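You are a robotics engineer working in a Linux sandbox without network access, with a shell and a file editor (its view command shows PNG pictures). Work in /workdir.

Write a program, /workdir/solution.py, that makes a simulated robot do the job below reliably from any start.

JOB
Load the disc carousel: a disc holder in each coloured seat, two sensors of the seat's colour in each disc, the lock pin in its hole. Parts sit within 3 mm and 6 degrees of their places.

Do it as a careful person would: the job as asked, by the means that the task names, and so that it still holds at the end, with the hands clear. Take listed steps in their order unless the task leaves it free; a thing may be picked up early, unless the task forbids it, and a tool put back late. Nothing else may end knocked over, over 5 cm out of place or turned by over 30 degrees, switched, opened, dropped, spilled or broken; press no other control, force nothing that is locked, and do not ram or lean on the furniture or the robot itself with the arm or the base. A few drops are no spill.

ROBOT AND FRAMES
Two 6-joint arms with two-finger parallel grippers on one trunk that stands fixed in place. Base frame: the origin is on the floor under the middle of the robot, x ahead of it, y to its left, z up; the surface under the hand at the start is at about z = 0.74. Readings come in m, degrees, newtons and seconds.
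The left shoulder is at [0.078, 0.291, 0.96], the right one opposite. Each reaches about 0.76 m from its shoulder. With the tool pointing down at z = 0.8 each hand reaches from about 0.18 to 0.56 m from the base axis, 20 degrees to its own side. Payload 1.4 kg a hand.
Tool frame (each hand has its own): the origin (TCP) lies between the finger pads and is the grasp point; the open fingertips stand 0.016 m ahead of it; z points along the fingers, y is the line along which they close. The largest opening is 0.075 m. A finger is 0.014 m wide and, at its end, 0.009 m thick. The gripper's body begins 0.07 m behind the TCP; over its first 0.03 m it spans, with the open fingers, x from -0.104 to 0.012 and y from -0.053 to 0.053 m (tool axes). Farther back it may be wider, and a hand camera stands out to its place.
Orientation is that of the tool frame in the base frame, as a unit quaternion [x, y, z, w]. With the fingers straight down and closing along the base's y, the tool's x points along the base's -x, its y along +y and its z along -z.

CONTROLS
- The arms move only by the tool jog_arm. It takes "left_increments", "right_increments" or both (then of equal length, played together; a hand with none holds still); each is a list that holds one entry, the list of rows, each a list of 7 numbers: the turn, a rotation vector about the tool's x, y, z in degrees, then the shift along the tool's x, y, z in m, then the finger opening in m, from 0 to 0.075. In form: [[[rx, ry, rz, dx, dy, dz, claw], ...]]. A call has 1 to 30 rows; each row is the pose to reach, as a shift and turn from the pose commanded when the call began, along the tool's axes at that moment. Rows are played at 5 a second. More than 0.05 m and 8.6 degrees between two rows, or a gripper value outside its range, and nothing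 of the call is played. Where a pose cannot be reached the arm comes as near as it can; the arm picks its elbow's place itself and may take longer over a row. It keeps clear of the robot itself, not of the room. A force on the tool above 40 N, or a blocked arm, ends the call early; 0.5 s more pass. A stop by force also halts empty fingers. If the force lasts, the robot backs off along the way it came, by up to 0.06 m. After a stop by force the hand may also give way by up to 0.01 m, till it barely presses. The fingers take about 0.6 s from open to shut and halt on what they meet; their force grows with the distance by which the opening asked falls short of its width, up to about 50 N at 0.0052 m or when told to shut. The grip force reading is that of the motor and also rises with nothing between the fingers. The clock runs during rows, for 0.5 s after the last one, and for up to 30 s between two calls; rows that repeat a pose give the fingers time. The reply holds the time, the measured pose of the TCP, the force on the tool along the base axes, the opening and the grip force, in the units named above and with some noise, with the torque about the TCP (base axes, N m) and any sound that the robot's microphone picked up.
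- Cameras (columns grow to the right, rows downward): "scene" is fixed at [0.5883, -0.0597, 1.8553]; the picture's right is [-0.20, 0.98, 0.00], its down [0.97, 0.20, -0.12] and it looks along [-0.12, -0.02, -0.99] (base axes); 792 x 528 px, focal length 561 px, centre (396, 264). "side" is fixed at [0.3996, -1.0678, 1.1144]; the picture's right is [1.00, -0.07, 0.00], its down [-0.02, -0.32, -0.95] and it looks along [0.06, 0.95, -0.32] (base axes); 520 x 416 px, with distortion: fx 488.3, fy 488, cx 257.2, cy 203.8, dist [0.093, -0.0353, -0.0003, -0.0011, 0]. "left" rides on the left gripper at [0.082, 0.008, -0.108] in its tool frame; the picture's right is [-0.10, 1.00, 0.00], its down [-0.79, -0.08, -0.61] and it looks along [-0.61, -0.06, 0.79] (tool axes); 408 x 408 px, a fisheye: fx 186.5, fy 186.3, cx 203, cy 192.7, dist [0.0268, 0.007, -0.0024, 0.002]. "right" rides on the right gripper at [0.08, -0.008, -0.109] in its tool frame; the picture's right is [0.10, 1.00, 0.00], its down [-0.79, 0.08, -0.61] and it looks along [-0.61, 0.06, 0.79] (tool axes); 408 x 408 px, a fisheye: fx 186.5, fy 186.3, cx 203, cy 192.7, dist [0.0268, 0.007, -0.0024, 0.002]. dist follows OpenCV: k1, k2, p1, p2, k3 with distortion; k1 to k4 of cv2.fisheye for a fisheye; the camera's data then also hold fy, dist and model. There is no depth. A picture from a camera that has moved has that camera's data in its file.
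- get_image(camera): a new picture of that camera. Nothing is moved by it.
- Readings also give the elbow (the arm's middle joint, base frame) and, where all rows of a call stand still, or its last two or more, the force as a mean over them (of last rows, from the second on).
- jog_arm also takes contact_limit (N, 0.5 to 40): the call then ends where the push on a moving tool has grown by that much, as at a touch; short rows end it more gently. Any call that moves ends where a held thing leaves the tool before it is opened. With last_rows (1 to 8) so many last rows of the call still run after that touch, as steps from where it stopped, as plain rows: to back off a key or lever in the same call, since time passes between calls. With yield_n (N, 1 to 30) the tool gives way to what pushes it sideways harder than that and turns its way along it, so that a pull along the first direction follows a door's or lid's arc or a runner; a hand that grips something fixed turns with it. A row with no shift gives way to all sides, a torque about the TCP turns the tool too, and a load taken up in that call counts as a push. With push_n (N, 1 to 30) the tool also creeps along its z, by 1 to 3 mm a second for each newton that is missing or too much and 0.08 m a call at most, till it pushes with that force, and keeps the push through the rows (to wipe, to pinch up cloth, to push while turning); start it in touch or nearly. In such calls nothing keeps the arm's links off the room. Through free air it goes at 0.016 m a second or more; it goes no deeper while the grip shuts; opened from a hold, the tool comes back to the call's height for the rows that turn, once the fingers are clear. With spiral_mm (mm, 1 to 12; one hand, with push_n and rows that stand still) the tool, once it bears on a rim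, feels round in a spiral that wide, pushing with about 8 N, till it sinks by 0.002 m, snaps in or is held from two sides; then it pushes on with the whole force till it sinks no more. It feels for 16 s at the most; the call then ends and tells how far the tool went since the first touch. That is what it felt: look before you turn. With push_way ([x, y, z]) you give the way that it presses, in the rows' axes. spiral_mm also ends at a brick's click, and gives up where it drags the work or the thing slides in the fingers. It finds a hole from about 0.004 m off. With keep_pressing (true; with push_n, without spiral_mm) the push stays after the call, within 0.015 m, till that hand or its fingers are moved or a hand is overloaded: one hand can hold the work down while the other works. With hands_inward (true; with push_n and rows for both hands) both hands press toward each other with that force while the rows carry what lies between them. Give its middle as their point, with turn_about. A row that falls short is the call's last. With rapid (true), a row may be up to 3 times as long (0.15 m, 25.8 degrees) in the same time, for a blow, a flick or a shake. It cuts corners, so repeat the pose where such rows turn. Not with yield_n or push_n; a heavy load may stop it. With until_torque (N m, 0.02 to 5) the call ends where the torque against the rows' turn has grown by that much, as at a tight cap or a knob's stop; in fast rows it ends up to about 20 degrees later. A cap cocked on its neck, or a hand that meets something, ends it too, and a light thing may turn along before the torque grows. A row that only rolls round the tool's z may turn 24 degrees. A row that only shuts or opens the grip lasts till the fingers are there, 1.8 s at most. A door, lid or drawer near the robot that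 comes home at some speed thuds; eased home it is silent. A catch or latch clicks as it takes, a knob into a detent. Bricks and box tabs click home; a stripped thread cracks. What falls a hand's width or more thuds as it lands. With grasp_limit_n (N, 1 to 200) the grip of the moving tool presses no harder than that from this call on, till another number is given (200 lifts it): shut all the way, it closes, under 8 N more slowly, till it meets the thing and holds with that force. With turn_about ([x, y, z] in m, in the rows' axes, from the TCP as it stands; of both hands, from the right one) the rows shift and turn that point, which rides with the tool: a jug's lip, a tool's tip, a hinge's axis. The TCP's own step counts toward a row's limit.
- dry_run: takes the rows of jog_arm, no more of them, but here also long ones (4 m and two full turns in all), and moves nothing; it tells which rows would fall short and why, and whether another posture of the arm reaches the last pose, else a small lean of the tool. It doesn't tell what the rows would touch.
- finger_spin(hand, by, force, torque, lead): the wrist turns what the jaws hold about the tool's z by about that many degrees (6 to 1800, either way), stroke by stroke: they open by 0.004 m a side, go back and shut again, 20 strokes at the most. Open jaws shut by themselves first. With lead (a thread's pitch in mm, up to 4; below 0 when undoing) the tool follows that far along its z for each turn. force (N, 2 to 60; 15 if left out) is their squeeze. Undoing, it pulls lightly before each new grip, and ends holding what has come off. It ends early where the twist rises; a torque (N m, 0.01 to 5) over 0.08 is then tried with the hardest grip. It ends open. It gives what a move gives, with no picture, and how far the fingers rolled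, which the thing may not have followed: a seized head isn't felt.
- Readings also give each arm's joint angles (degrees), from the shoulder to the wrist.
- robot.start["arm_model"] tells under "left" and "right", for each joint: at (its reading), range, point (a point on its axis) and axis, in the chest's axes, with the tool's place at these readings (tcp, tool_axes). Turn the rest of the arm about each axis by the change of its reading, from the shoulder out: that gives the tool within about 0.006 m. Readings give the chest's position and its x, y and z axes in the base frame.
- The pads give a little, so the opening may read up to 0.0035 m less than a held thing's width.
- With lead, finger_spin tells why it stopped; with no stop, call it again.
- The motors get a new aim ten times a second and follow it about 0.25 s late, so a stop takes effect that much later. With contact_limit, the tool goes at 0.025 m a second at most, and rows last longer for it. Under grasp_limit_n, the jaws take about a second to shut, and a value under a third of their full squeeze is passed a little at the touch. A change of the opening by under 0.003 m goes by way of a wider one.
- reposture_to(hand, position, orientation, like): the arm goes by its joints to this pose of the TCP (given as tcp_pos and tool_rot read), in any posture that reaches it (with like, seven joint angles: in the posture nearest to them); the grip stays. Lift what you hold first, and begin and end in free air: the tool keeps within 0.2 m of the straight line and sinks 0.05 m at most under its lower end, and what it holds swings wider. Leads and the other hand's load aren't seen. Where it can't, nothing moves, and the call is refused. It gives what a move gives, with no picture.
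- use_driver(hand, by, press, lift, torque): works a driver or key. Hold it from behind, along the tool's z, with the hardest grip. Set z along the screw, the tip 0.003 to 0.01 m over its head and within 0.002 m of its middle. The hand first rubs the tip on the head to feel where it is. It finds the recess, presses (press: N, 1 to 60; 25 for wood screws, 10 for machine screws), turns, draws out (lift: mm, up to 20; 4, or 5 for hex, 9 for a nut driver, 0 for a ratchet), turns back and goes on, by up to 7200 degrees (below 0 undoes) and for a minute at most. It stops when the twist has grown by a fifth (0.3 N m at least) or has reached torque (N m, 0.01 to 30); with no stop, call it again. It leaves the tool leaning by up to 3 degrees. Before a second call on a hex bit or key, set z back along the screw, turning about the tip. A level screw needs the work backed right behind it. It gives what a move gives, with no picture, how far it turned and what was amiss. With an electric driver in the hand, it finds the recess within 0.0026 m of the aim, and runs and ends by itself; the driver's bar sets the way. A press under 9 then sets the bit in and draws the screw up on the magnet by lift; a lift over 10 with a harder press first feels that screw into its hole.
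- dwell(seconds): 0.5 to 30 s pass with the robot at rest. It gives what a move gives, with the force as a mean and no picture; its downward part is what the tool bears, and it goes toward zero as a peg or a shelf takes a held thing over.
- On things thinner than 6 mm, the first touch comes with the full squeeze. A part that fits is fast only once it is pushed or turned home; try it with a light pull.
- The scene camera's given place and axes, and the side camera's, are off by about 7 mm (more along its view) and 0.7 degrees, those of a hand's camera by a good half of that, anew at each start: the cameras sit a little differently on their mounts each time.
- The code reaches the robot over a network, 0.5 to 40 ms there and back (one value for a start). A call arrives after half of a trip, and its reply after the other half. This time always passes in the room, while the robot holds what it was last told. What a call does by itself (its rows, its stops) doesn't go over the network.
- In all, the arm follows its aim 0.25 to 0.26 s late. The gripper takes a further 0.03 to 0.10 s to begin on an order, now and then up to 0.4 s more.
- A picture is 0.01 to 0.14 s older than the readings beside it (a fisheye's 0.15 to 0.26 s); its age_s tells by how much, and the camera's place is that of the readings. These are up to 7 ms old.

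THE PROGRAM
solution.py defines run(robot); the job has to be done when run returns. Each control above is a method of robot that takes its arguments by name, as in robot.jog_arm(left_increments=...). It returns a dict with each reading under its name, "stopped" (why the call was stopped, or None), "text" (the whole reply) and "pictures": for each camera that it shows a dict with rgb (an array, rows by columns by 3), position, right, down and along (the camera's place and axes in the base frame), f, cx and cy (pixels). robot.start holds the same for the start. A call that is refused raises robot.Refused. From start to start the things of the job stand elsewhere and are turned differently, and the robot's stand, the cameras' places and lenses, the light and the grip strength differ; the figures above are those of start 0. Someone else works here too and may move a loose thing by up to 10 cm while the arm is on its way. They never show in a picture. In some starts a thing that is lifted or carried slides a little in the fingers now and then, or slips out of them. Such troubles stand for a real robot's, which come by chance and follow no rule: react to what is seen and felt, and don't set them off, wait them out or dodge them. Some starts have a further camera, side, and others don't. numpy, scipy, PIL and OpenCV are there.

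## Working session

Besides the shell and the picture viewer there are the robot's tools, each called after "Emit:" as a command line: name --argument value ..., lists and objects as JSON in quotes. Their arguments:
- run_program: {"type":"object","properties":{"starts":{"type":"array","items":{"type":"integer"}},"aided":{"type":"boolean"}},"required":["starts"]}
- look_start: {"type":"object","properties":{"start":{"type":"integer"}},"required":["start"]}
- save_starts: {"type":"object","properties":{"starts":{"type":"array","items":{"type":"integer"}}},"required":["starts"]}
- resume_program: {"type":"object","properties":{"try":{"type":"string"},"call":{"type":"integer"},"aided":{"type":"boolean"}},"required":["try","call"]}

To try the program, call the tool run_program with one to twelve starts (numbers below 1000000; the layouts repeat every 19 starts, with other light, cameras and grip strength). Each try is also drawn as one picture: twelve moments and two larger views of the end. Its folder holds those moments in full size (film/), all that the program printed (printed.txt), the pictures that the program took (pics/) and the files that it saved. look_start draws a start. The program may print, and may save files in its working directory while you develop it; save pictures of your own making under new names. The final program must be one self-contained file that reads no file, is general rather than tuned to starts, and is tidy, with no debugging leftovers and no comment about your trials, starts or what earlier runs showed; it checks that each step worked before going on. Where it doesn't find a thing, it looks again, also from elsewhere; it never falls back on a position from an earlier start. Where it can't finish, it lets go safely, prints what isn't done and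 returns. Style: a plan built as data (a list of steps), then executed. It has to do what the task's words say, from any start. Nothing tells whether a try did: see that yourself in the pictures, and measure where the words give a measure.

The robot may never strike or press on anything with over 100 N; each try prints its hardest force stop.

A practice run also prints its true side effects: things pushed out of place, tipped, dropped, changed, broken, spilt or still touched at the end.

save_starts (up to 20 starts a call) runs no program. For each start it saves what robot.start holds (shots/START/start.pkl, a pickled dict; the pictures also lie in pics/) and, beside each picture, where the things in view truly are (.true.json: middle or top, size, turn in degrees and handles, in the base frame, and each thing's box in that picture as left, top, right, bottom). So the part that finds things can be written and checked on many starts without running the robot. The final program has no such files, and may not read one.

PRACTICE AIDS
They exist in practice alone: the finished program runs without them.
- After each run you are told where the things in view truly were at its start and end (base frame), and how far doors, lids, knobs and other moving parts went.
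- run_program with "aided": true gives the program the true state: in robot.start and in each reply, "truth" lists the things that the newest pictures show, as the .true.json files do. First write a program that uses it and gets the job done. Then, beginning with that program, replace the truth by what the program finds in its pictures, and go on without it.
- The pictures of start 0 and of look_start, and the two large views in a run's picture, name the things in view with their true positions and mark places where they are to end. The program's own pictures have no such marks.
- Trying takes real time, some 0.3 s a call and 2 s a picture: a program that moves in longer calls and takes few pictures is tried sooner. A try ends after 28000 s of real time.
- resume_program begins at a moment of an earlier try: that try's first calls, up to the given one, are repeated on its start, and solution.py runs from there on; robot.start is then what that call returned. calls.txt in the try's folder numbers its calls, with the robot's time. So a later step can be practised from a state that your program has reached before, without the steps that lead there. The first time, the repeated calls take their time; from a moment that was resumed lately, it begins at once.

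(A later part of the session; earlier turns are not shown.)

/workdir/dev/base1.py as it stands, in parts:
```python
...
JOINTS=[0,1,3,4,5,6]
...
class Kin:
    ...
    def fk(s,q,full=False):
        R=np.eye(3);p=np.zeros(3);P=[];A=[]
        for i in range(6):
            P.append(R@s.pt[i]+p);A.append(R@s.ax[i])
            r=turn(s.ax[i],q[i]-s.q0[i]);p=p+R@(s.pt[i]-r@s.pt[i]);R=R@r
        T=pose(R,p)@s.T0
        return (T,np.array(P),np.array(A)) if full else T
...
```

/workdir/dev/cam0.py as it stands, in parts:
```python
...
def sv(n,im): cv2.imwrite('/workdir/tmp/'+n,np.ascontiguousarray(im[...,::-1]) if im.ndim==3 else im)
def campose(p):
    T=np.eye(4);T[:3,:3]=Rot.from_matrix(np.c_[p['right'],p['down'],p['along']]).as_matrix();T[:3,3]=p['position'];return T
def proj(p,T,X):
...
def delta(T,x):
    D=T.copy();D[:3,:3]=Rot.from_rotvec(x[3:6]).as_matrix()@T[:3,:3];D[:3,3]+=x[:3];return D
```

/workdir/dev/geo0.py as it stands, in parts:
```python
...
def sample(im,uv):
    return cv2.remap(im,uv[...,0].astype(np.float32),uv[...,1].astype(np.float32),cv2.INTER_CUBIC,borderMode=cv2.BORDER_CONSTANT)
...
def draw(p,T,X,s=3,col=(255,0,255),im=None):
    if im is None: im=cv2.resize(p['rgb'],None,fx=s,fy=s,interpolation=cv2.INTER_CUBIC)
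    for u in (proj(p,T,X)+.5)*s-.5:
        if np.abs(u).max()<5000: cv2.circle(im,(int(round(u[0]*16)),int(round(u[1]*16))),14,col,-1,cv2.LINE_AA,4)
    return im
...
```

View /workdir/tmp/a.png

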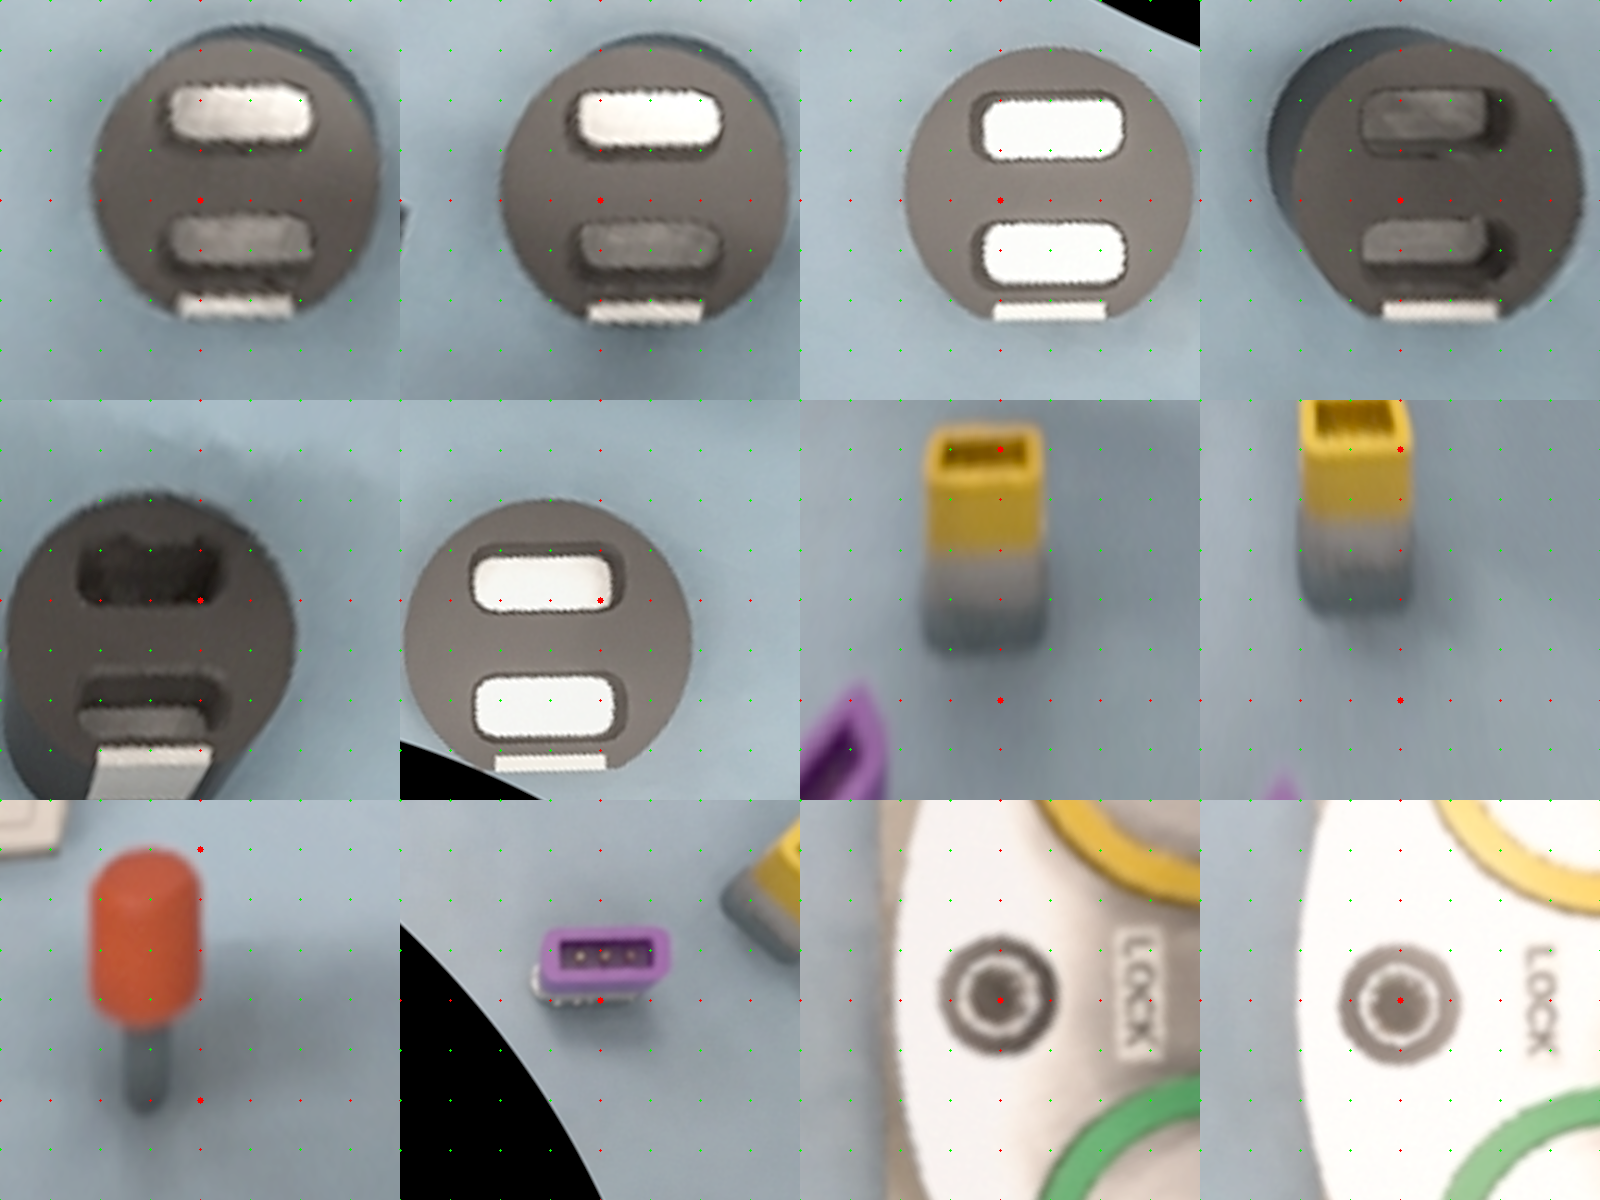

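```bash
cd /workdir; cat > dev/fing0.py <<'EOF'
from geo0 import *
from base1 import *
from scipy.sparse import lil_matrix
Z=np.array([16,8,0,-10,-20,-32,-44.])
g0=np.r_[7+(16-Z)*0.1,[2.5,4,6,8.5,12,17,21],[-3,-10,-17,-26,-35,-46,-66],16]
zs=np.arange(13,-42,-2.5)
def model(g,w):
    x1,t,x2=[np.interp(-zs,-Z,g[7*k:7*k+7]) for k in range(3)]
    out=[];tan=[];out_=[]
    for s in (-1,1):
        a=np.c_[x1,s*(w*500+t),zs];b=np.c_[x2,s*(w*500+0*t),zs]
        c=np.array([[g[0],s*(w*500+g[7]*0.5),g[21]]])
        out+=[a,b,c];tan+=[np.gradient(a,axis=0),np.gradient(b,axis=0),[[0,1,0]]]
        out_+=[np.tile([0,s,0],(len(a),1)),np.tile([0,-s,0],(len(a),1)),[[0,0,1]]]
    return np.vstack(out)/1000,np.vstack(tan),np.vstack(out_)
def meas(p,T,g,w,L):
    X,t,o=model(g,w);uv=proj(p,T,X);t=proj(p,T,X+1e-5*t)-uv;n=np.c_[t[:,1],-t[:,0]];n/=np.linalg.norm(n,axis=1)[:,None]
    n*=np.sign((n*(proj(p,T,X+1e-5*o)-uv)).sum(1))[:,None]
    s=np.arange(-L-2,L+2.01,0.25)
    v=sample(p['rgb'].max(-1).astype(np.float32),uv[:,None]+s[None,:,None]*n[:,None])
    gr=ndimage.gaussian_filter1d(v,2,axis=1,order=1)*4
    gr2=gr.copy();gr2[:,:8]=-1e9;gr2[:,-8:]=-1e9
    j=gr2.argmax(1);i=np.arange(len(j));a,b,c=gr[i,j-1],gr[i,j],gr[i,j+1]
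    off=s[j]+0.25*np.clip(0.5*(a-c)/(a-2*b+c-1e-9),-1,1)
    ok=(b>10)&(b>=a)&(b>=c)&(v[i,j-5]<100)
    return ok,uv+off[:,None]*n,n
sets=[]
for s in range(19):
    st=pickle.load(open(f'shots/{s}/start.pkl','rb'))
    for side in ('left','right'):
        K=Kin(st,side);M=np.linalg.inv(K.fk(np.radians(st['arm_model'][side]['at'])[JOINTS]))@campose(st['pictures'][side])
        sets.append([M,[(st['pictures'][side],st[side+'_width'])]])
        if s<5: print(side,M[:3,3],Rot.from_matrix(M[:3,:3]).as_rotvec(degrees=True))
L=pickle.load(open('runs/002_start0/log.pkl','rb'))
for i,(n,kw,r,t) in enumerate(L):
    if n=='get_image' and kw['camera']=='right' and 0.02<L[i-1][2]['right_width']<0.07: sets[1][1].append((r['pictures']['right'],L[i-1][2]['right_width']));print(sets[1][1][-1][1])
g=g0.copy();xs=np.zeros((len(sets),6))
sig=np.r_[[0.004]*3,[0.005]*3]
for L,free in ((10,0),(8,0),(5,0),(4,1),(3,1),(2,1),(2,1),(2,1)):
    M=[[meas(p,delta(T,x),g,w,L) for p,w in P] for (T,P),x in zip(sets,xs)]
    def res(y,parts=False):
        gg=g+y[:22]*free;out=[]
        for k,((T,P),MM) in enumerate(zip(sets,M)):
            x=y[22+6*k:28+6*k]*sig
            out.append(np.concatenate([((proj(p,delta(T,x),model(gg,w)[0][ok])-m[ok])*n[ok]).sum(1)*(3 if len(P)>1 else 1) for (p,w),(ok,m,n) in zip(P,MM)]+[x/sig*0.3]))
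        return out if parts else np.r_[np.concatenate(out),(gg-g0)*0.05]
    y0=np.r_[np.zeros(22),(xs/sig).ravel()];parts=res(y0,True);S=lil_matrix((sum(map(len,parts))+22,len(y0)));S[:,:22]=1;a=0
    for k,q in enumerate(parts): S[a:a+len(q),22+6*k:28+6*k]=1;a+=len(q)
    r=least_squares(res,y0,jac_sparsity=S,loss='soft_l1',f_scale=L/5,max_nfev=12,x_scale='jac')
    g=g+r.x[:22]*free;xs=r.x[22:].reshape(-1,6)*sig
    print(L,np.median(np.abs(r.fun)),len(r.fun))
print(g[:21].reshape(3,7).round(1),g[21])
print('mean',xs.mean(0)*1000,'std',xs.std(0)*1000);print(xs[:6]*1000)
pickle.dump(g,open('tmp/fing.pkl','wb'))
sv('a.png',np.vstack([np.hstack([draw(p,delta(sets[k][0],xs[k]),model(g,w)[0],4)[560:1040,330:1330] for k,(p,w) in row]) for row in ([(0,sets[0][1][0]),(1,sets[1][1][-1])],[(7,sets[7][1][0]),(12,sets[12][1][0])])]))
EOF
time python3 dev/fing0.py
```

```text
left [ 0.0822  0.0077 -0.1073] [-28.433  -31.4455  91.6689]
right [ 0.0793 -0.0081 -0.1106] [-30.5453 -27.8098  81.0117]
left [ 0.0801  0.0077 -0.1088] [-28.4071 -31.3802  91.7359]
right [ 0.0791 -0.0082 -0.1108] [-30.5143 -27.7475  81.0467]
left [ 0.08   0.008 -0.109] [-28.4134 -31.4097  91.7371]
right [ 0.0794 -0.007  -0.11  ] [-30.5461 -27.7595  81.0567]
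left [ 0.08    0.0076 -0.1089] [-28.4141 -31.455   91.7966]
right [ 0.0797 -0.0074 -0.1105] [-30.5009 -27.8076  81.1231]
left [ 0.08    0.0078 -0.1091] [-28.3892 -31.2743  91.7531]
right [ 0.0799 -0.0074 -0.11  ] [-30.5272 -27.6109  81.0809]
0.0582
0.0282
10 0.7762040945798567 3306
8 0.6676017795852359 3543
5 0.5941989907870037 3535
4 0.16987112397167853 3529
3 0.1339671761600172 3593
2 0.12044799622819327 3606
2 0.12005263115640422 3646
2 0.11620191296033473 3644
[[  6.2   6.5   6.4   6.4   7.1   6.9   7.3]
 [  2.5   3.7   5.1   7.   10.3  15.4  20.1]
 [ -7.1 -14.2 -20.3 -26.5 -32.8 -40.7 -49.9]] 17.0399782509359
mean [ 0.211   0.0086  2.0545 -1.8599  0.3664 -1.0746] std [3.7717 3.084  5.0936 3.8467 3.7489 6.5821]
[[ -8.6495  -1.8021   0.739   -4.4849  -2.2738   1.7348]
 [  1.138   -1.7392  -1.9818  -1.9393   3.0053  -4.8028]
 [  4.266    8.7344  -1.0022  -2.2374   0.5056  17.1592]
 [  4.0479   0.2889   1.92     4.2793   1.252   -6.5303]
 [ -1.2667  -1.1823   3.4258   2.7381  -3.4788   0.9675]
 [  6.3597  -1.9951  -3.332  -12.6923   1.8102  -3.7051]]
real	0m33.825s
user	0m33.564s
sys	0m0.232s
```

View /workdir/tmp/a.png

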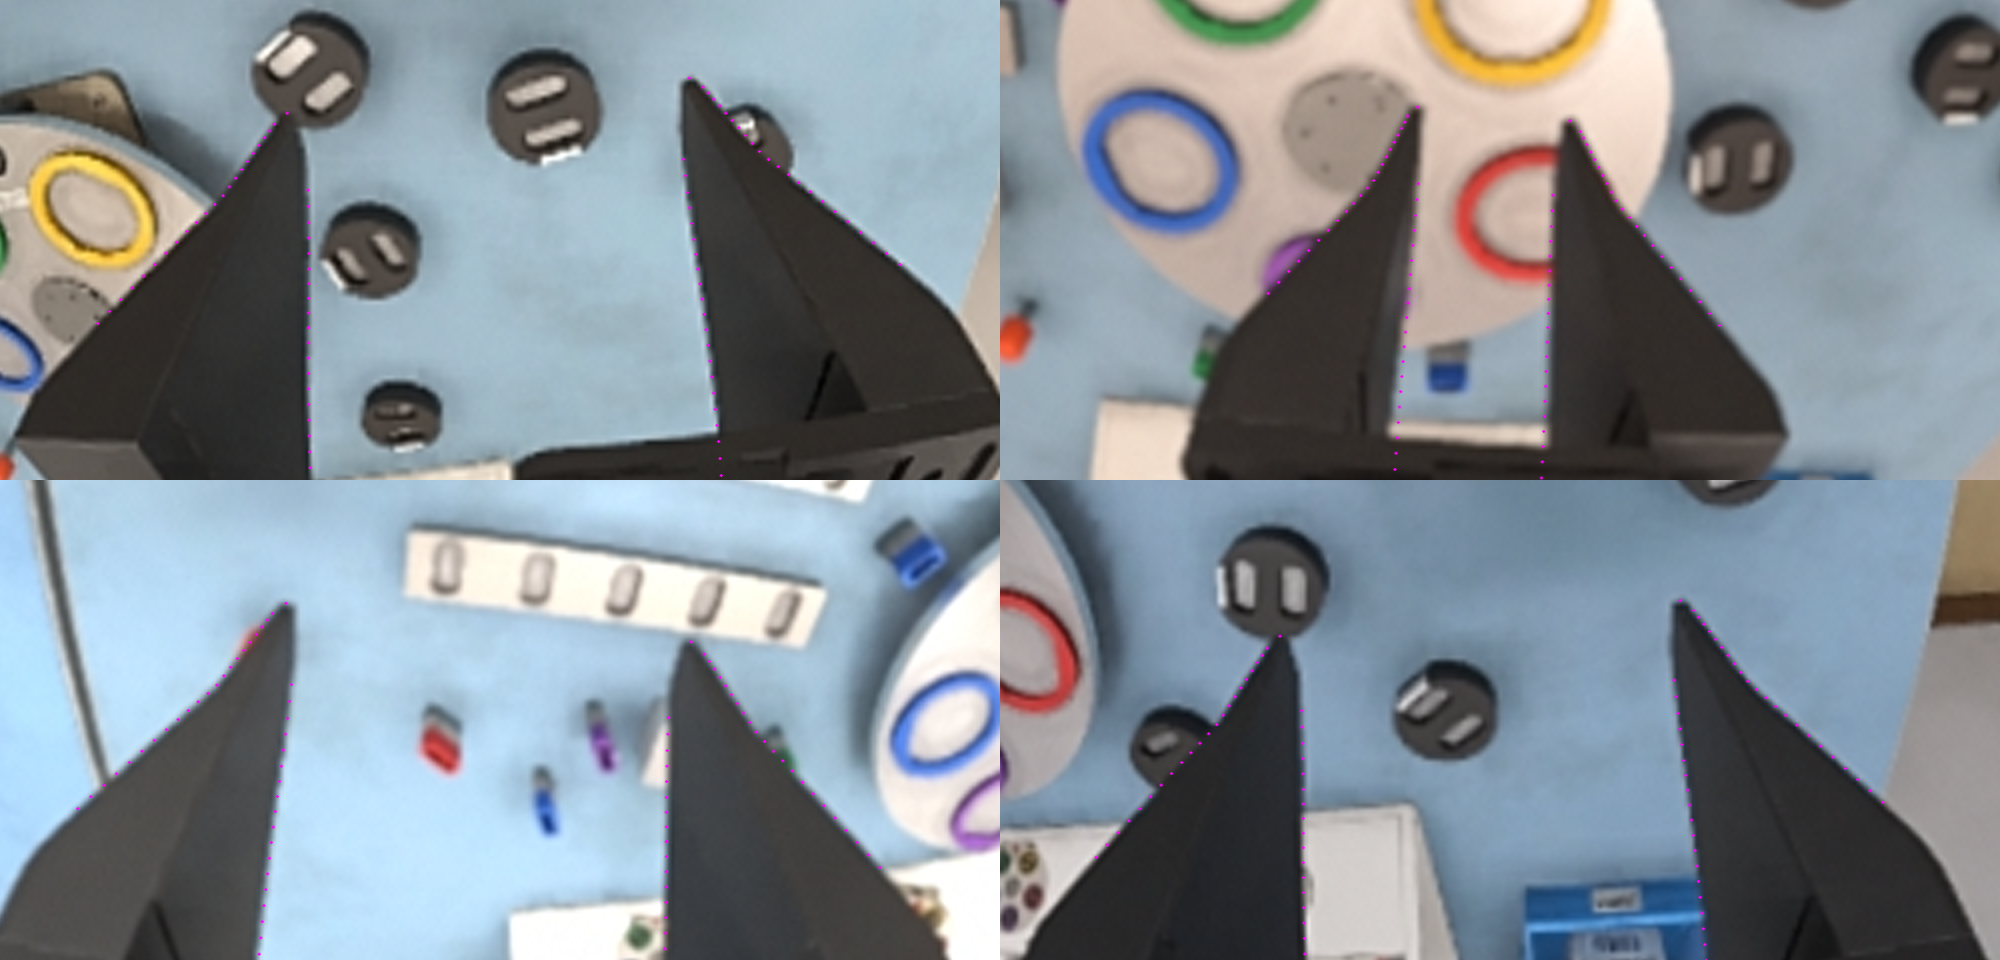

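```bash
cd /workdir; ls -la . dev tmp runs shots/0 shots/0/pics; cat dev/base1.py
```

```text
.:
total 40
drwxr-xr-x  8 agent agent 4096 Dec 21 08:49 .
drwxr-xr-x 22 root  root  4096 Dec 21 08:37 ..
drwxr-xr-x  2 agent agent 4096 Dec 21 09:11 dev
drwxr-xr-x  2 agent agent 4096 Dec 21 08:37 pics
drwxr-xr-x  5 agent agent 4096 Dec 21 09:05 runs
drwxr-xr-x 21 agent agent 4096 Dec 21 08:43 shots
-rw-r--r--  1 agent agent 6204 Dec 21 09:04 solution.py
drwxr-xr-x  3 agent agent 4096 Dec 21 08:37 start0
drwxr-xr-x  2 agent agent 4096 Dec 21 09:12 tmp

dev:
total 68
drwxr-xr-x 2 agent agent 4096 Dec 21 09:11 .
drwxr-xr-x 8 agent agent 4096 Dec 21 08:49 ..
-rw-r--r-- 1 agent agent 4238 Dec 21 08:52 base1.py
-rw-r--r-- 1 agent agent  836 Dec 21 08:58 cal0.py
-rw-r--r-- 1 agent agent 1920 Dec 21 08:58 cal1.py
-rw-r--r-- 1 agent agent  702 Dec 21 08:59 cal2.py
-rw-r--r-- 1 agent agent 1456 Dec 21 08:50 cam0.py
-rw-r--r-- 1 agent agent 1620 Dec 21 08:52 exp2.py
-rw-r--r-- 1 agent agent 1966 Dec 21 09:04 exp3.py
-rw-r--r-- 1 agent agent 3347 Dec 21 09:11 fing0.py
-rw-r--r-- 1 agent agent 4418 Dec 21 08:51 geo0.py
-rw-r--r-- 1 agent agent  952 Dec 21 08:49 kin0.py
-rw-r--r-- 1 agent agent 1777 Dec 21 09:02 lay0.py
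-rw-r--r-- 1 agent agent 1450 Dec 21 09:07 m1.py
-rw-r--r-- 1 agent agent 1259 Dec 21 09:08 m2.py

runs:
total 20
drwxr-xr-x 5 agent agent 4096 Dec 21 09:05 .
drwxr-xr-x 8 agent agent 4096 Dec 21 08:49 ..
drwxr-xr-x 4 agent agent 4096 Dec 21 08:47 002_start0
drwxr-xr-x 4 agent agent 4096 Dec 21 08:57 003_start0
drwxr-xr-x 4 agent agent 4096 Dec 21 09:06 004_start0

shots/0:
total 2852
drwxr-xr-x  3 agent agent    4096 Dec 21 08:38 .
drwxr-xr-x 21 agent agent    4096 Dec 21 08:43 ..
drwxr-xr-x  2 agent agent    4096 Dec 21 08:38 pics
-rw-r--r--  1 agent agent 2907632 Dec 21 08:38 start.pkl

shots/0/pics:
total 1268
drwxr-xr-x 2 agent agent   4096 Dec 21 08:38 .
drwxr-xr-x 3 agent agent   4096 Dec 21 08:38 ..
-rw-r--r-- 1 agent agent    272 Jan  1  1970 000_left.json
-rw-r--r-- 1 agent agent 211593 Jan  1  1970 000_left.png
-rw-r--r-- 1 agent agent   2705 Jan  1  1970 000_left.true.json
-rw-r--r-- 1 agent agent    273 Jan  1  1970 000_right.json
-rw-r--r-- 1 agent agent 208867 Jan  1  1970 000_right.png
-rw-r--r-- 1 agent agent   2724 Jan  1  1970 000_right.true.json
-rw-r--r-- 1 agent agent    196 Jan  1  1970 000_scene.json
-rw-r--r-- 1 agent agent 540109 Jan  1  1970 000_scene.png
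-rw-r--r-- 1 agent agent   2811 Jan  1  1970 000_scene.true.json
-rw-r--r-- 1 agent agent    277 Jan  1  1970 000_side.json
-rw-r--r-- 1 agent agent 291739 Jan  1  1970 000_side.png
-rw-r--r-- 1 agent agent   2782 Jan  1  1970 000_side.true.json

tmp:
total 51392
drwxr-xr-x 2 agent agent     4096 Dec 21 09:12 .
drwxr-xr-x 8 agent agent     4096 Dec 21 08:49 ..
-rw-r--r-- 1 agent agent  1785344 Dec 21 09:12 a.png
-rw-r--r-- 1 agent agent  2933625 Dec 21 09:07 b.png
-rw-r--r-- 1 agent agent  1920321 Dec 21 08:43 c.png
-rw-r--r-- 1 agent agent 27514010 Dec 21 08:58 cal.pkl
-rw-r--r-- 1 agent agent     3162 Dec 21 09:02 car.pkl
-rw-r--r-- 1 agent agent      324 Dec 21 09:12 fing.pkl
-rw-r--r-- 1 agent agent  7405100 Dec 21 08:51 g.pkl
-rw-r--r-- 1 agent agent  2342198 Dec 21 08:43 m0.png
-rw-r--r-- 1 agent agent  2300377 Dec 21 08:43 m1.png
-rw-r--r-- 1 agent agent  2306240 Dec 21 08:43 m2.png
-rw-r--r-- 1 agent agent  2353837 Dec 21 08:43 m3.png
-rw-r--r-- 1 agent agent  1729910 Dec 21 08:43 m4.png
import numpy as np, pickle, time
from scipy.spatial.transform import Rotation as Rot
np.set_printoptions(precision=4,suppress=True,linewidth=200)
JOINTS=[0,1,3,4,5,6]
def turn(a,t):
    x,y,z=a;K=np.array([[0,-z,y],[z,0,-x],[-y,x,0]])
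    t=np.asarray(t,float)[...,None,None]
    return np.eye(3)+np.sin(t)*K+(1-np.cos(t))*K@K
EX,EY,EZ=np.eye(3)
def pose(R,p):
    T=np.eye(4);T[:3,:3]=R;T[:3,3]=p;return T
def tool(p,yaw=0,tilt=0,lean=0):
    return pose(turn(EZ,np.radians(yaw))@turn(EY,-np.radians(tilt))@turn(EX,np.radians(lean))@np.diag([-1.,1,-1]),p)
class Kin:
    REF=np.radians([0,0,90,90,90,0])
    def __init__(s,start,side):
        m=start['arm_model'][side];c=np.array(start['chest position'])
        s.q0=np.radians(m['at'])[JOINTS];s.lim=np.radians(m['range'])[JOINTS]
        s.pt=np.array(m['point'])[JOINTS]+c;s.ax=np.array(m['axis'])[JOINTS];s.ax/=np.linalg.norm(s.ax,axis=1)[:,None]
        s.T0=pose(Rot.from_matrix(np.array(m['tool_axes']).T).as_matrix(),np.array(m['tcp'])+c)
        s.T0,s.pt,s.ax=s.fk(s.REF,True);s.q0=s.REF
        s.sign=np.sign([s.ax[0,2],s.ax[1,1],s.ax[2,1],s.ax[3,1],s.ax[4,0],s.ax[5,2]])
    def fk(s,q,full=False):
        R=np.eye(3);p=np.zeros(3);P=[];A=[]
        for i in range(6):
            P.append(R@s.pt[i]+p);A.append(R@s.ax[i])
            r=turn(s.ax[i],q[i]-s.q0[i]);p=p+R@(s.pt[i]-r@s.pt[i]);R=R@r
        T=pose(R,p)@s.T0
        return (T,np.array(P),np.array(A)) if full else T
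    def ik(s,T):
        D=T[...,:3,:3]@s.T0[:3,:3].T
        W0=np.array([s.pt[5,0],s.pt[5,1],s.pt[4,2]])
        W=T[...,:3,3]-D@(s.T0[:3,3]-W0)-s.pt[0]
        a1=np.arctan2(W[...,1],W[...,0]);M=turn(EZ,-a1)@D
        a5=-np.arcsin(np.clip(M[...,1,2],-1,1));phi=np.arctan2(M[...,0,2],M[...,2,2]);a6=np.arctan2(M[...,1,0],M[...,1,1])
        cx=lambda v:v[...,0]-1j*v[...,2]
        w=np.hypot(W[...,0],W[...,1])-1j*W[...,2]-cx(s.pt[1]-s.pt[0])-cx(W0-s.pt[3])*np.exp(1j*phi)
        u,f=cx(s.pt[2]-s.pt[1]),cx(s.pt[3]-s.pt[2])
        c=(abs(w)**2-abs(u)**2-abs(f)**2)/(2*abs(u)*abs(f))
        a3=np.arccos(np.clip(c,-1,1))-np.angle(f/u);a2=np.angle(w/(u+f*np.exp(1j*a3)))
        q=s.REF+s.sign*np.stack([a1,a2,a3,phi-a2-a3,a5,a6],-1)
        margin=np.minimum(q-s.lim[:,0],s.lim[:,1]-q).min(-1)
        return q,np.degrees(np.minimum(margin,np.where(c<1,np.arccos(np.clip(c,-1,1))-0.15,-1)))
LOG=[]
def call(robot,name,**kw):
    t=time.time()
    r=getattr(robot,name)(**kw)
    LOG.append((name,kw,r,time.time()-t))
    return r
def notes(r): return [l for l in r['text'].split('\n') if not l.startswith(('left_','right_','chest','time','left joints','right joints'))]
class Arm:
    def __init__(s,robot,side):
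        s.robot=robot;s.side=side;s.r=robot.start;s.kin=Kin(robot.start,side);s.cmd=s.T;s.w=0.075
    @property
    def T(s): return pose(Rot.from_quat(s.r[s.side+'_tool_rot']).as_matrix(),s.r[s.side+'_tcp_pos'])
    def play(s,Ts,w=None,**kw):
        if w is not None:s.w=w
        rows=[]
        for T in Ts:
            D=np.linalg.inv(s.cmd)@T
            rows.append([float(v) for v in [*Rot.from_matrix(D[:3,:3]).as_rotvec(degrees=True),*D[:3,3],s.w]])
        s.r=call(s.robot,'jog_arm',**{s.side+'_increments':[rows]},**kw);s.cmd=Ts[-1];s.show()
    def show(s):
        T=s.T;q=np.degrees(s.kin.ik(T)[0]-s.kin.ik(s.cmd)[0])
        print(s.side[0],s.r['time_s'],s.cmd[:3,3],'e',((T-s.cmd)[:3,3]*1000).round(1),'dq',q.round(2),'F',s.r[s.side+'_contact_force'],s.r['stopped'] or '',notes(s.r) or '')
    def go(s,T,hold=0,w=None):
        q0,_=s.kin.ik(s.cmd);q1,m=s.kin.ik(T)
        if m<1: print('unreachable',T[:3,3],m);return False
        n=int(max(1,np.ceil(np.linalg.norm((T-s.cmd)[:3,3])/0.035),np.ceil(np.degrees(np.abs(q1-q0).sum())/12),np.ceil(Rot.from_matrix(T[:3,:3]@s.cmd[:3,:3].T).magnitude()/0.11)))
        Ts=[s.kin.fk(q0+(q1-q0)*k/n) for k in range(1,n)]+[T]*(1+hold)
        for i in range(0,len(Ts),30): s.play(Ts[i:i+30],w)
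        return True
    def shift(s,d,n=1,hold=0,**kw):
        s.play([pose(s.cmd[:3,:3],s.cmd[:3,3]+np.array(d)*min(k/n,1)) for k in range(1,n+1+hold)],**kw)
    def dwell(s,t):
        s.r=call(s.robot,'dwell',seconds=t);s.show()
    def pic(s): return call(s.robot,'get_image',camera=s.side)['pictures'][s.side]
```

```bash
cd /workdir; for f in cam0 geo0 lay0; do echo "#### $f"; cat dev/$f.py; done
```

```text
#### cam0
import numpy as np, cv2, pickle
from scipy.spatial.transform import Rotation as Rot
from scipy.optimize import least_squares
from scipy import ndimage
np.set_printoptions(precision=4,suppress=True,linewidth=200)
def sv(n,im): cv2.imwrite('/workdir/tmp/'+n,np.ascontiguousarray(im[...,::-1]) if im.ndim==3 else im)
def campose(p):
    T=np.eye(4);T[:3,:3]=Rot.from_matrix(np.c_[p['right'],p['down'],p['along']]).as_matrix();T[:3,3]=p['position'];return T
def proj(p,T,X):
    c=(X-T[:3,3])@T[:3,:3]
    if p.get('model')=='fisheye':
        r=np.hypot(c[...,0],c[...,1])+1e-12;t=np.arctan2(r,c[...,2]);k=p['dist'];t2=t*t
        s=t*(1+t2*(k[0]+t2*(k[1]+t2*(k[2]+t2*k[3]))))/r
        return np.stack([p['f']*s*c[...,0]+p['cx'],p['fy']*s*c[...,1]+p['cy']],-1)
    x=c[...,0]/c[...,2];y=c[...,1]/c[...,2]
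    if p.get('model')=='radial':
        k1,k2,p1,p2,k3=p['dist'];r2=x*x+y*y;s=1+r2*(k1+r2*(k2+r2*k3))
        x,y=x*s+2*p1*x*y+p2*(r2+2*x*x),y*s+p1*(r2+2*y*y)+2*p2*x*y
        return np.stack([p['f']*x+p['cx'],p['fy']*y+p['cy']],-1)
    return np.stack([p['f']*x+p['cx']-.5,p['f']*y+p['cy']-.5],-1)
def ortho(p,T,c,z,half,res):
    g=np.arange(-half,half,res)+res/2
    X=np.stack(np.broadcast_arrays(c[0]-g[:,None],c[1]-g[None,:],z),-1)
    uv=proj(p,T,X).astype(np.float32)
    return cv2.remap(p['rgb'],uv[...,0],uv[...,1],cv2.INTER_CUBIC)
def delta(T,x):
    D=T.copy();D[:3,:3]=Rot.from_rotvec(x[3:6]).as_matrix()@T[:3,:3];D[:3,3]+=x[:3];return D
#### geo0
from cam0 import *
HUE={'purple':285,'red':0,'yellow':45,'green':135,'blue':220}
COLS=['purple','red','yellow','green','blue']
RGB=np.array([[150,70,180],[210,55,55],[235,180,45],[55,150,75],[55,105,205]],float)
CH=RGB-RGB.mean(1,keepdims=True);CH/=np.linalg.norm(CH,axis=1)[:,None]
def rings(g,cam,n=48):
    Rs,Ro,Ri,h,fl,d=g
    out=[]
    a=(np.arange(n)+.5)*2*np.pi/n-np.pi
    for k in range(5):
        b=k*2*np.pi/5;c=Rs*np.array([np.cos(b),np.sin(b)])
        N=np.c_[np.cos(a+b),np.sin(a+b)]
        P=c+Ro*N
        out.append((P,N,np.full(n,k),np.zeros(n)))
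        flat=np.abs(a)<0.42
        r=np.where(flat,fl/np.cos(a),Ri)
        P=c+r[:,None]*N;N2=-np.where(flat[:,None],np.array([np.cos(b),np.sin(b)]),N)
        keep=(np.abs(a)<0.35)|(np.abs(a)>0.6)
        out.append((P[keep],N2[keep],np.full(n,k)[keep],np.ones(n)[keep]))
    P,N,K,I=[np.concatenate(x) for x in zip(*out)]
    face=((cam[:2]-P)*N).sum(1)>0
    return np.c_[P,np.where(face,-d*I,h)],np.c_[N,0*K],K,I
def sample(im,uv):
    return cv2.remap(im,uv[...,0].astype(np.float32),uv[...,1].astype(np.float32),cv2.INTER_CUBIC,borderMode=cv2.BORDER_CONSTANT)
def normals(p,T,X,N):
    uv=proj(p,T,X);t=proj(p,T,X+1e-4*np.cross([0,0,1],N))-uv;n=np.c_[t[:,1],-t[:,0]];n/=np.linalg.norm(n,axis=1)[:,None]
    o=proj(p,T,X+1e-4*N)-uv
    return uv,n*np.sign((n*o).sum(1))[:,None]
def measure(p,T,g,L):
    X,N,K,I=rings(g,T[:3,3]);uv,n=normals(p,T,X,N)
    s=np.arange(-L-2,L+2.01,0.25)
    pr=sample(p['rgb'].astype(np.float32),uv[:,None]+s[None,:,None]*n[:,None])
    v=(pr*CH[K][:,None]).sum(-1)
    gr=-ndimage.gaussian_filter1d(v,3,axis=1,order=1)*4
    gr2=gr.copy();gr2[:,:8]=-1e9;gr2[:,-8:]=-1e9
    j=gr2.argmax(1);i=np.arange(len(j));a,b,c=gr[i,j-1],gr[i,j],gr[i,j+1]
    off=s[j]+0.25*np.clip(0.5*(a-c)/(a-2*b+c-1e-9),-1,1)
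    ok=(b>6)&(b>=a)&(b>=c)&(pr[i,j+8].mean(1)>85)
    return ok,uv+off[:,None]*n,n
def fit(p,T,g,Ls=(8,8,5,5,3,2,2)):
    for L in Ls:
        ok,m,n=measure(p,T,g,L);X=rings(g,T[:3,3])[0][ok]
        r=least_squares(lambda x:np.r_[((proj(p,delta(T,x),X)-m[ok])*n[ok]).sum(1),x[:3]/0.02,x[3:]/0.05],np.zeros(6),loss='cauchy',f_scale=L/5)
        T=delta(T,r.x)
    return T,ok.sum(),np.median(np.abs(r.fun))
def coarse(p,T,g):
    im=ortho(p,T,(0,0),0.003,0.2,0.002).astype(np.float32)
    ch=im-im.mean(-1,keepdims=True);mag=np.linalg.norm(ch,axis=-1)+1e-6
    gg=np.arange(-0.14,0.14,0.002)+0.001;sc=0
    for k in range(5):
        b=k*2*np.pi/5;m=((ch@CH[k]/mag>0.93)&(mag>35)).astype(np.float32)
        t=np.exp(-0.5*((np.hypot(-gg[:,None]-g[0]*np.cos(b),-gg[None]-g[0]*np.sin(b))-0.034)/0.004)**2).astype(np.float32)
        sc=sc+cv2.matchTemplate(m,t,cv2.TM_CCORR)
    i,j=np.unravel_index(sc.argmax(),sc.shape)
    T=T.copy();T[0,3]+=(i-30)*0.002;T[1,3]+=(j-30)*0.002
    return T
def draw(p,T,X,s=3,col=(255,0,255),im=None):
    if im is None: im=cv2.resize(p['rgb'],None,fx=s,fy=s,interpolation=cv2.INTER_CUBIC)
    for u in (proj(p,T,X)+.5)*s-.5:
        if np.abs(u).max()<5000: cv2.circle(im,(int(round(u[0]*16)),int(round(u[1]*16))),14,col,-1,cv2.LINE_AA,4)
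    return im
if __name__=='__main__':
    L=pickle.load(open('runs/002_start0/log.pkl','rb'))
    P=[L[0][2]['pictures']['scene'],L[0][2]['pictures']['side']]+[list(r['pictures'].values())[0] for n,kw,r,t in L if n=='get_image']
    P=[P[i] for i in [0,1,3,4,5,6,7,8,9,18,19,22,23]]
    g=np.array([0.094,0.037,0.030,0.005,0.026,0.0])
    Ts=[]
    for p in P:
        T=campose(p);T[:3,3]-=[0.483,-0.13,0.78];T0=T;T=coarse(p,T,g);T,n,e=fit(p,T,g);Ts.append(T)
    for it in range(4):
        M=[measure(p,T,g,2) for p,T in zip(P,Ts)]
        def res(x):
            gg=np.r_[g[0],g[1:]+x[:5]]
            return np.concatenate([((proj(p,delta(T,x[5+6*i:11+6*i]),rings(gg,T[:3,3])[0][ok])-m[ok])*n[ok]).sum(1) for i,(p,T,(ok,m,n)) in enumerate(zip(P,Ts,M))])
        r=least_squares(res,np.zeros(5+6*len(P)),loss='cauchy',f_scale=0.3,x_scale=0.001,max_nfev=10)
        g=np.r_[g[0],g[1:]+r.x[:5]];Ts=[delta(T,r.x[5+6*i:11+6*i]) for i,T in enumerate(Ts)]
        print(g*1000,np.median(np.abs(r.fun)))
    for p,T in zip(P,Ts):
        T0=campose(p);T0[:3,3]-=[0.483,-0.13,0.78]
        print((T[:3,3]-T0[:3,3])*1000,Rot.from_matrix(T[:3,:3]@T0[:3,:3].T).as_rotvec(degrees=True))
    pickle.dump((P,Ts,g),open('tmp/g.pkl','wb'))
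    sv('a.png',np.hstack([draw(P[i],Ts[i],rings(g,Ts[i][:3,3])[0],4)[80:1100,300:1250] for i in (4,7)]))
#### lay0
from geo0 import *
from base1 import *
import json,glob
g=np.array([0.094,0.03798,0.030755,0.00253,0.02724,0.00144])*92/94
def find(p):
    T=campose(p);res=0.003
    im=ortho(p,T,(0.42,-0.1),0.79,0.36,res).astype(np.float32)
    ch=im-im.mean(-1,keepdims=True);mag=np.linalg.norm(ch,axis=-1)+1e-6
    gg=np.arange(-20,21)*res;r=np.hypot(gg[:,None],gg[None])
    k=(np.abs(r-0.0335)<0.004)*1.;k/=k.sum();o=((r<0.025)|(np.abs(r-0.042)<0.002))*1.;k-=o/o.sum()
    S=[cv2.filter2D((ch@CH[i]).astype(np.float32),-1,k) for i in range(5)]
    best=None
    for a in np.radians(np.arange(-180,180,2)):
        sc=sum(np.sqrt(np.maximum(ndimage.shift(S[i],(g[0]*np.cos(a+i*2*np.pi/5)/res,g[0]*np.sin(a+i*2*np.pi/5)/res),order=0),0)) for i in range(5))
        i,j=np.unravel_index(sc.argmax(),sc.shape)
        if best is None or sc[i,j]>best[0]: best=(sc[i,j],0.42+0.36-(i+.5)*res,-0.1+0.36-(j+.5)*res,a)
    return best
ims=[];out=[]
for s in range(19):
    st=pickle.load(open(f'shots/{s}/start.pkl','rb'));p=st['pictures']['scene']
    b=find(p);C=pose(turn(EZ,b[3]),[b[1],b[2],0.787])
    T=np.linalg.inv(C)@campose(p);T0=T
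    for L in (4,3,2,2):
        ok,m,n=measure(p,T,g,L);X=rings(g,T[:3,3])[0][ok]
        r=least_squares(lambda x:((proj(p,pose(turn(EZ,x[2]),[x[0],x[1],0])@T,X)-m[ok])*n[ok]).sum(1),np.zeros(3),loss='cauchy',f_scale=L/5)
        T=pose(turn(EZ,r.x[2]),[r.x[0],r.x[1],0])@T
    C=campose(p)@np.linalg.inv(T)
    print(s,round(b[0],1),C[:2,3],np.degrees(np.arctan2(C[1,0],C[0,0])).round(1))
    out.append(C)
    ims.append(ortho(p,T,(0.1,-0.05),-0.035,0.55,0.002)[60:420])
pickle.dump(out,open('tmp/car.pkl','wb'))
ims.append(np.median(ims,0).astype(np.uint8))
sv('a.png',np.vstack([np.hstack([ims[i] for i in k]) for k in [(0,1,2),(3,5,9),(11,16,19)]]))
```

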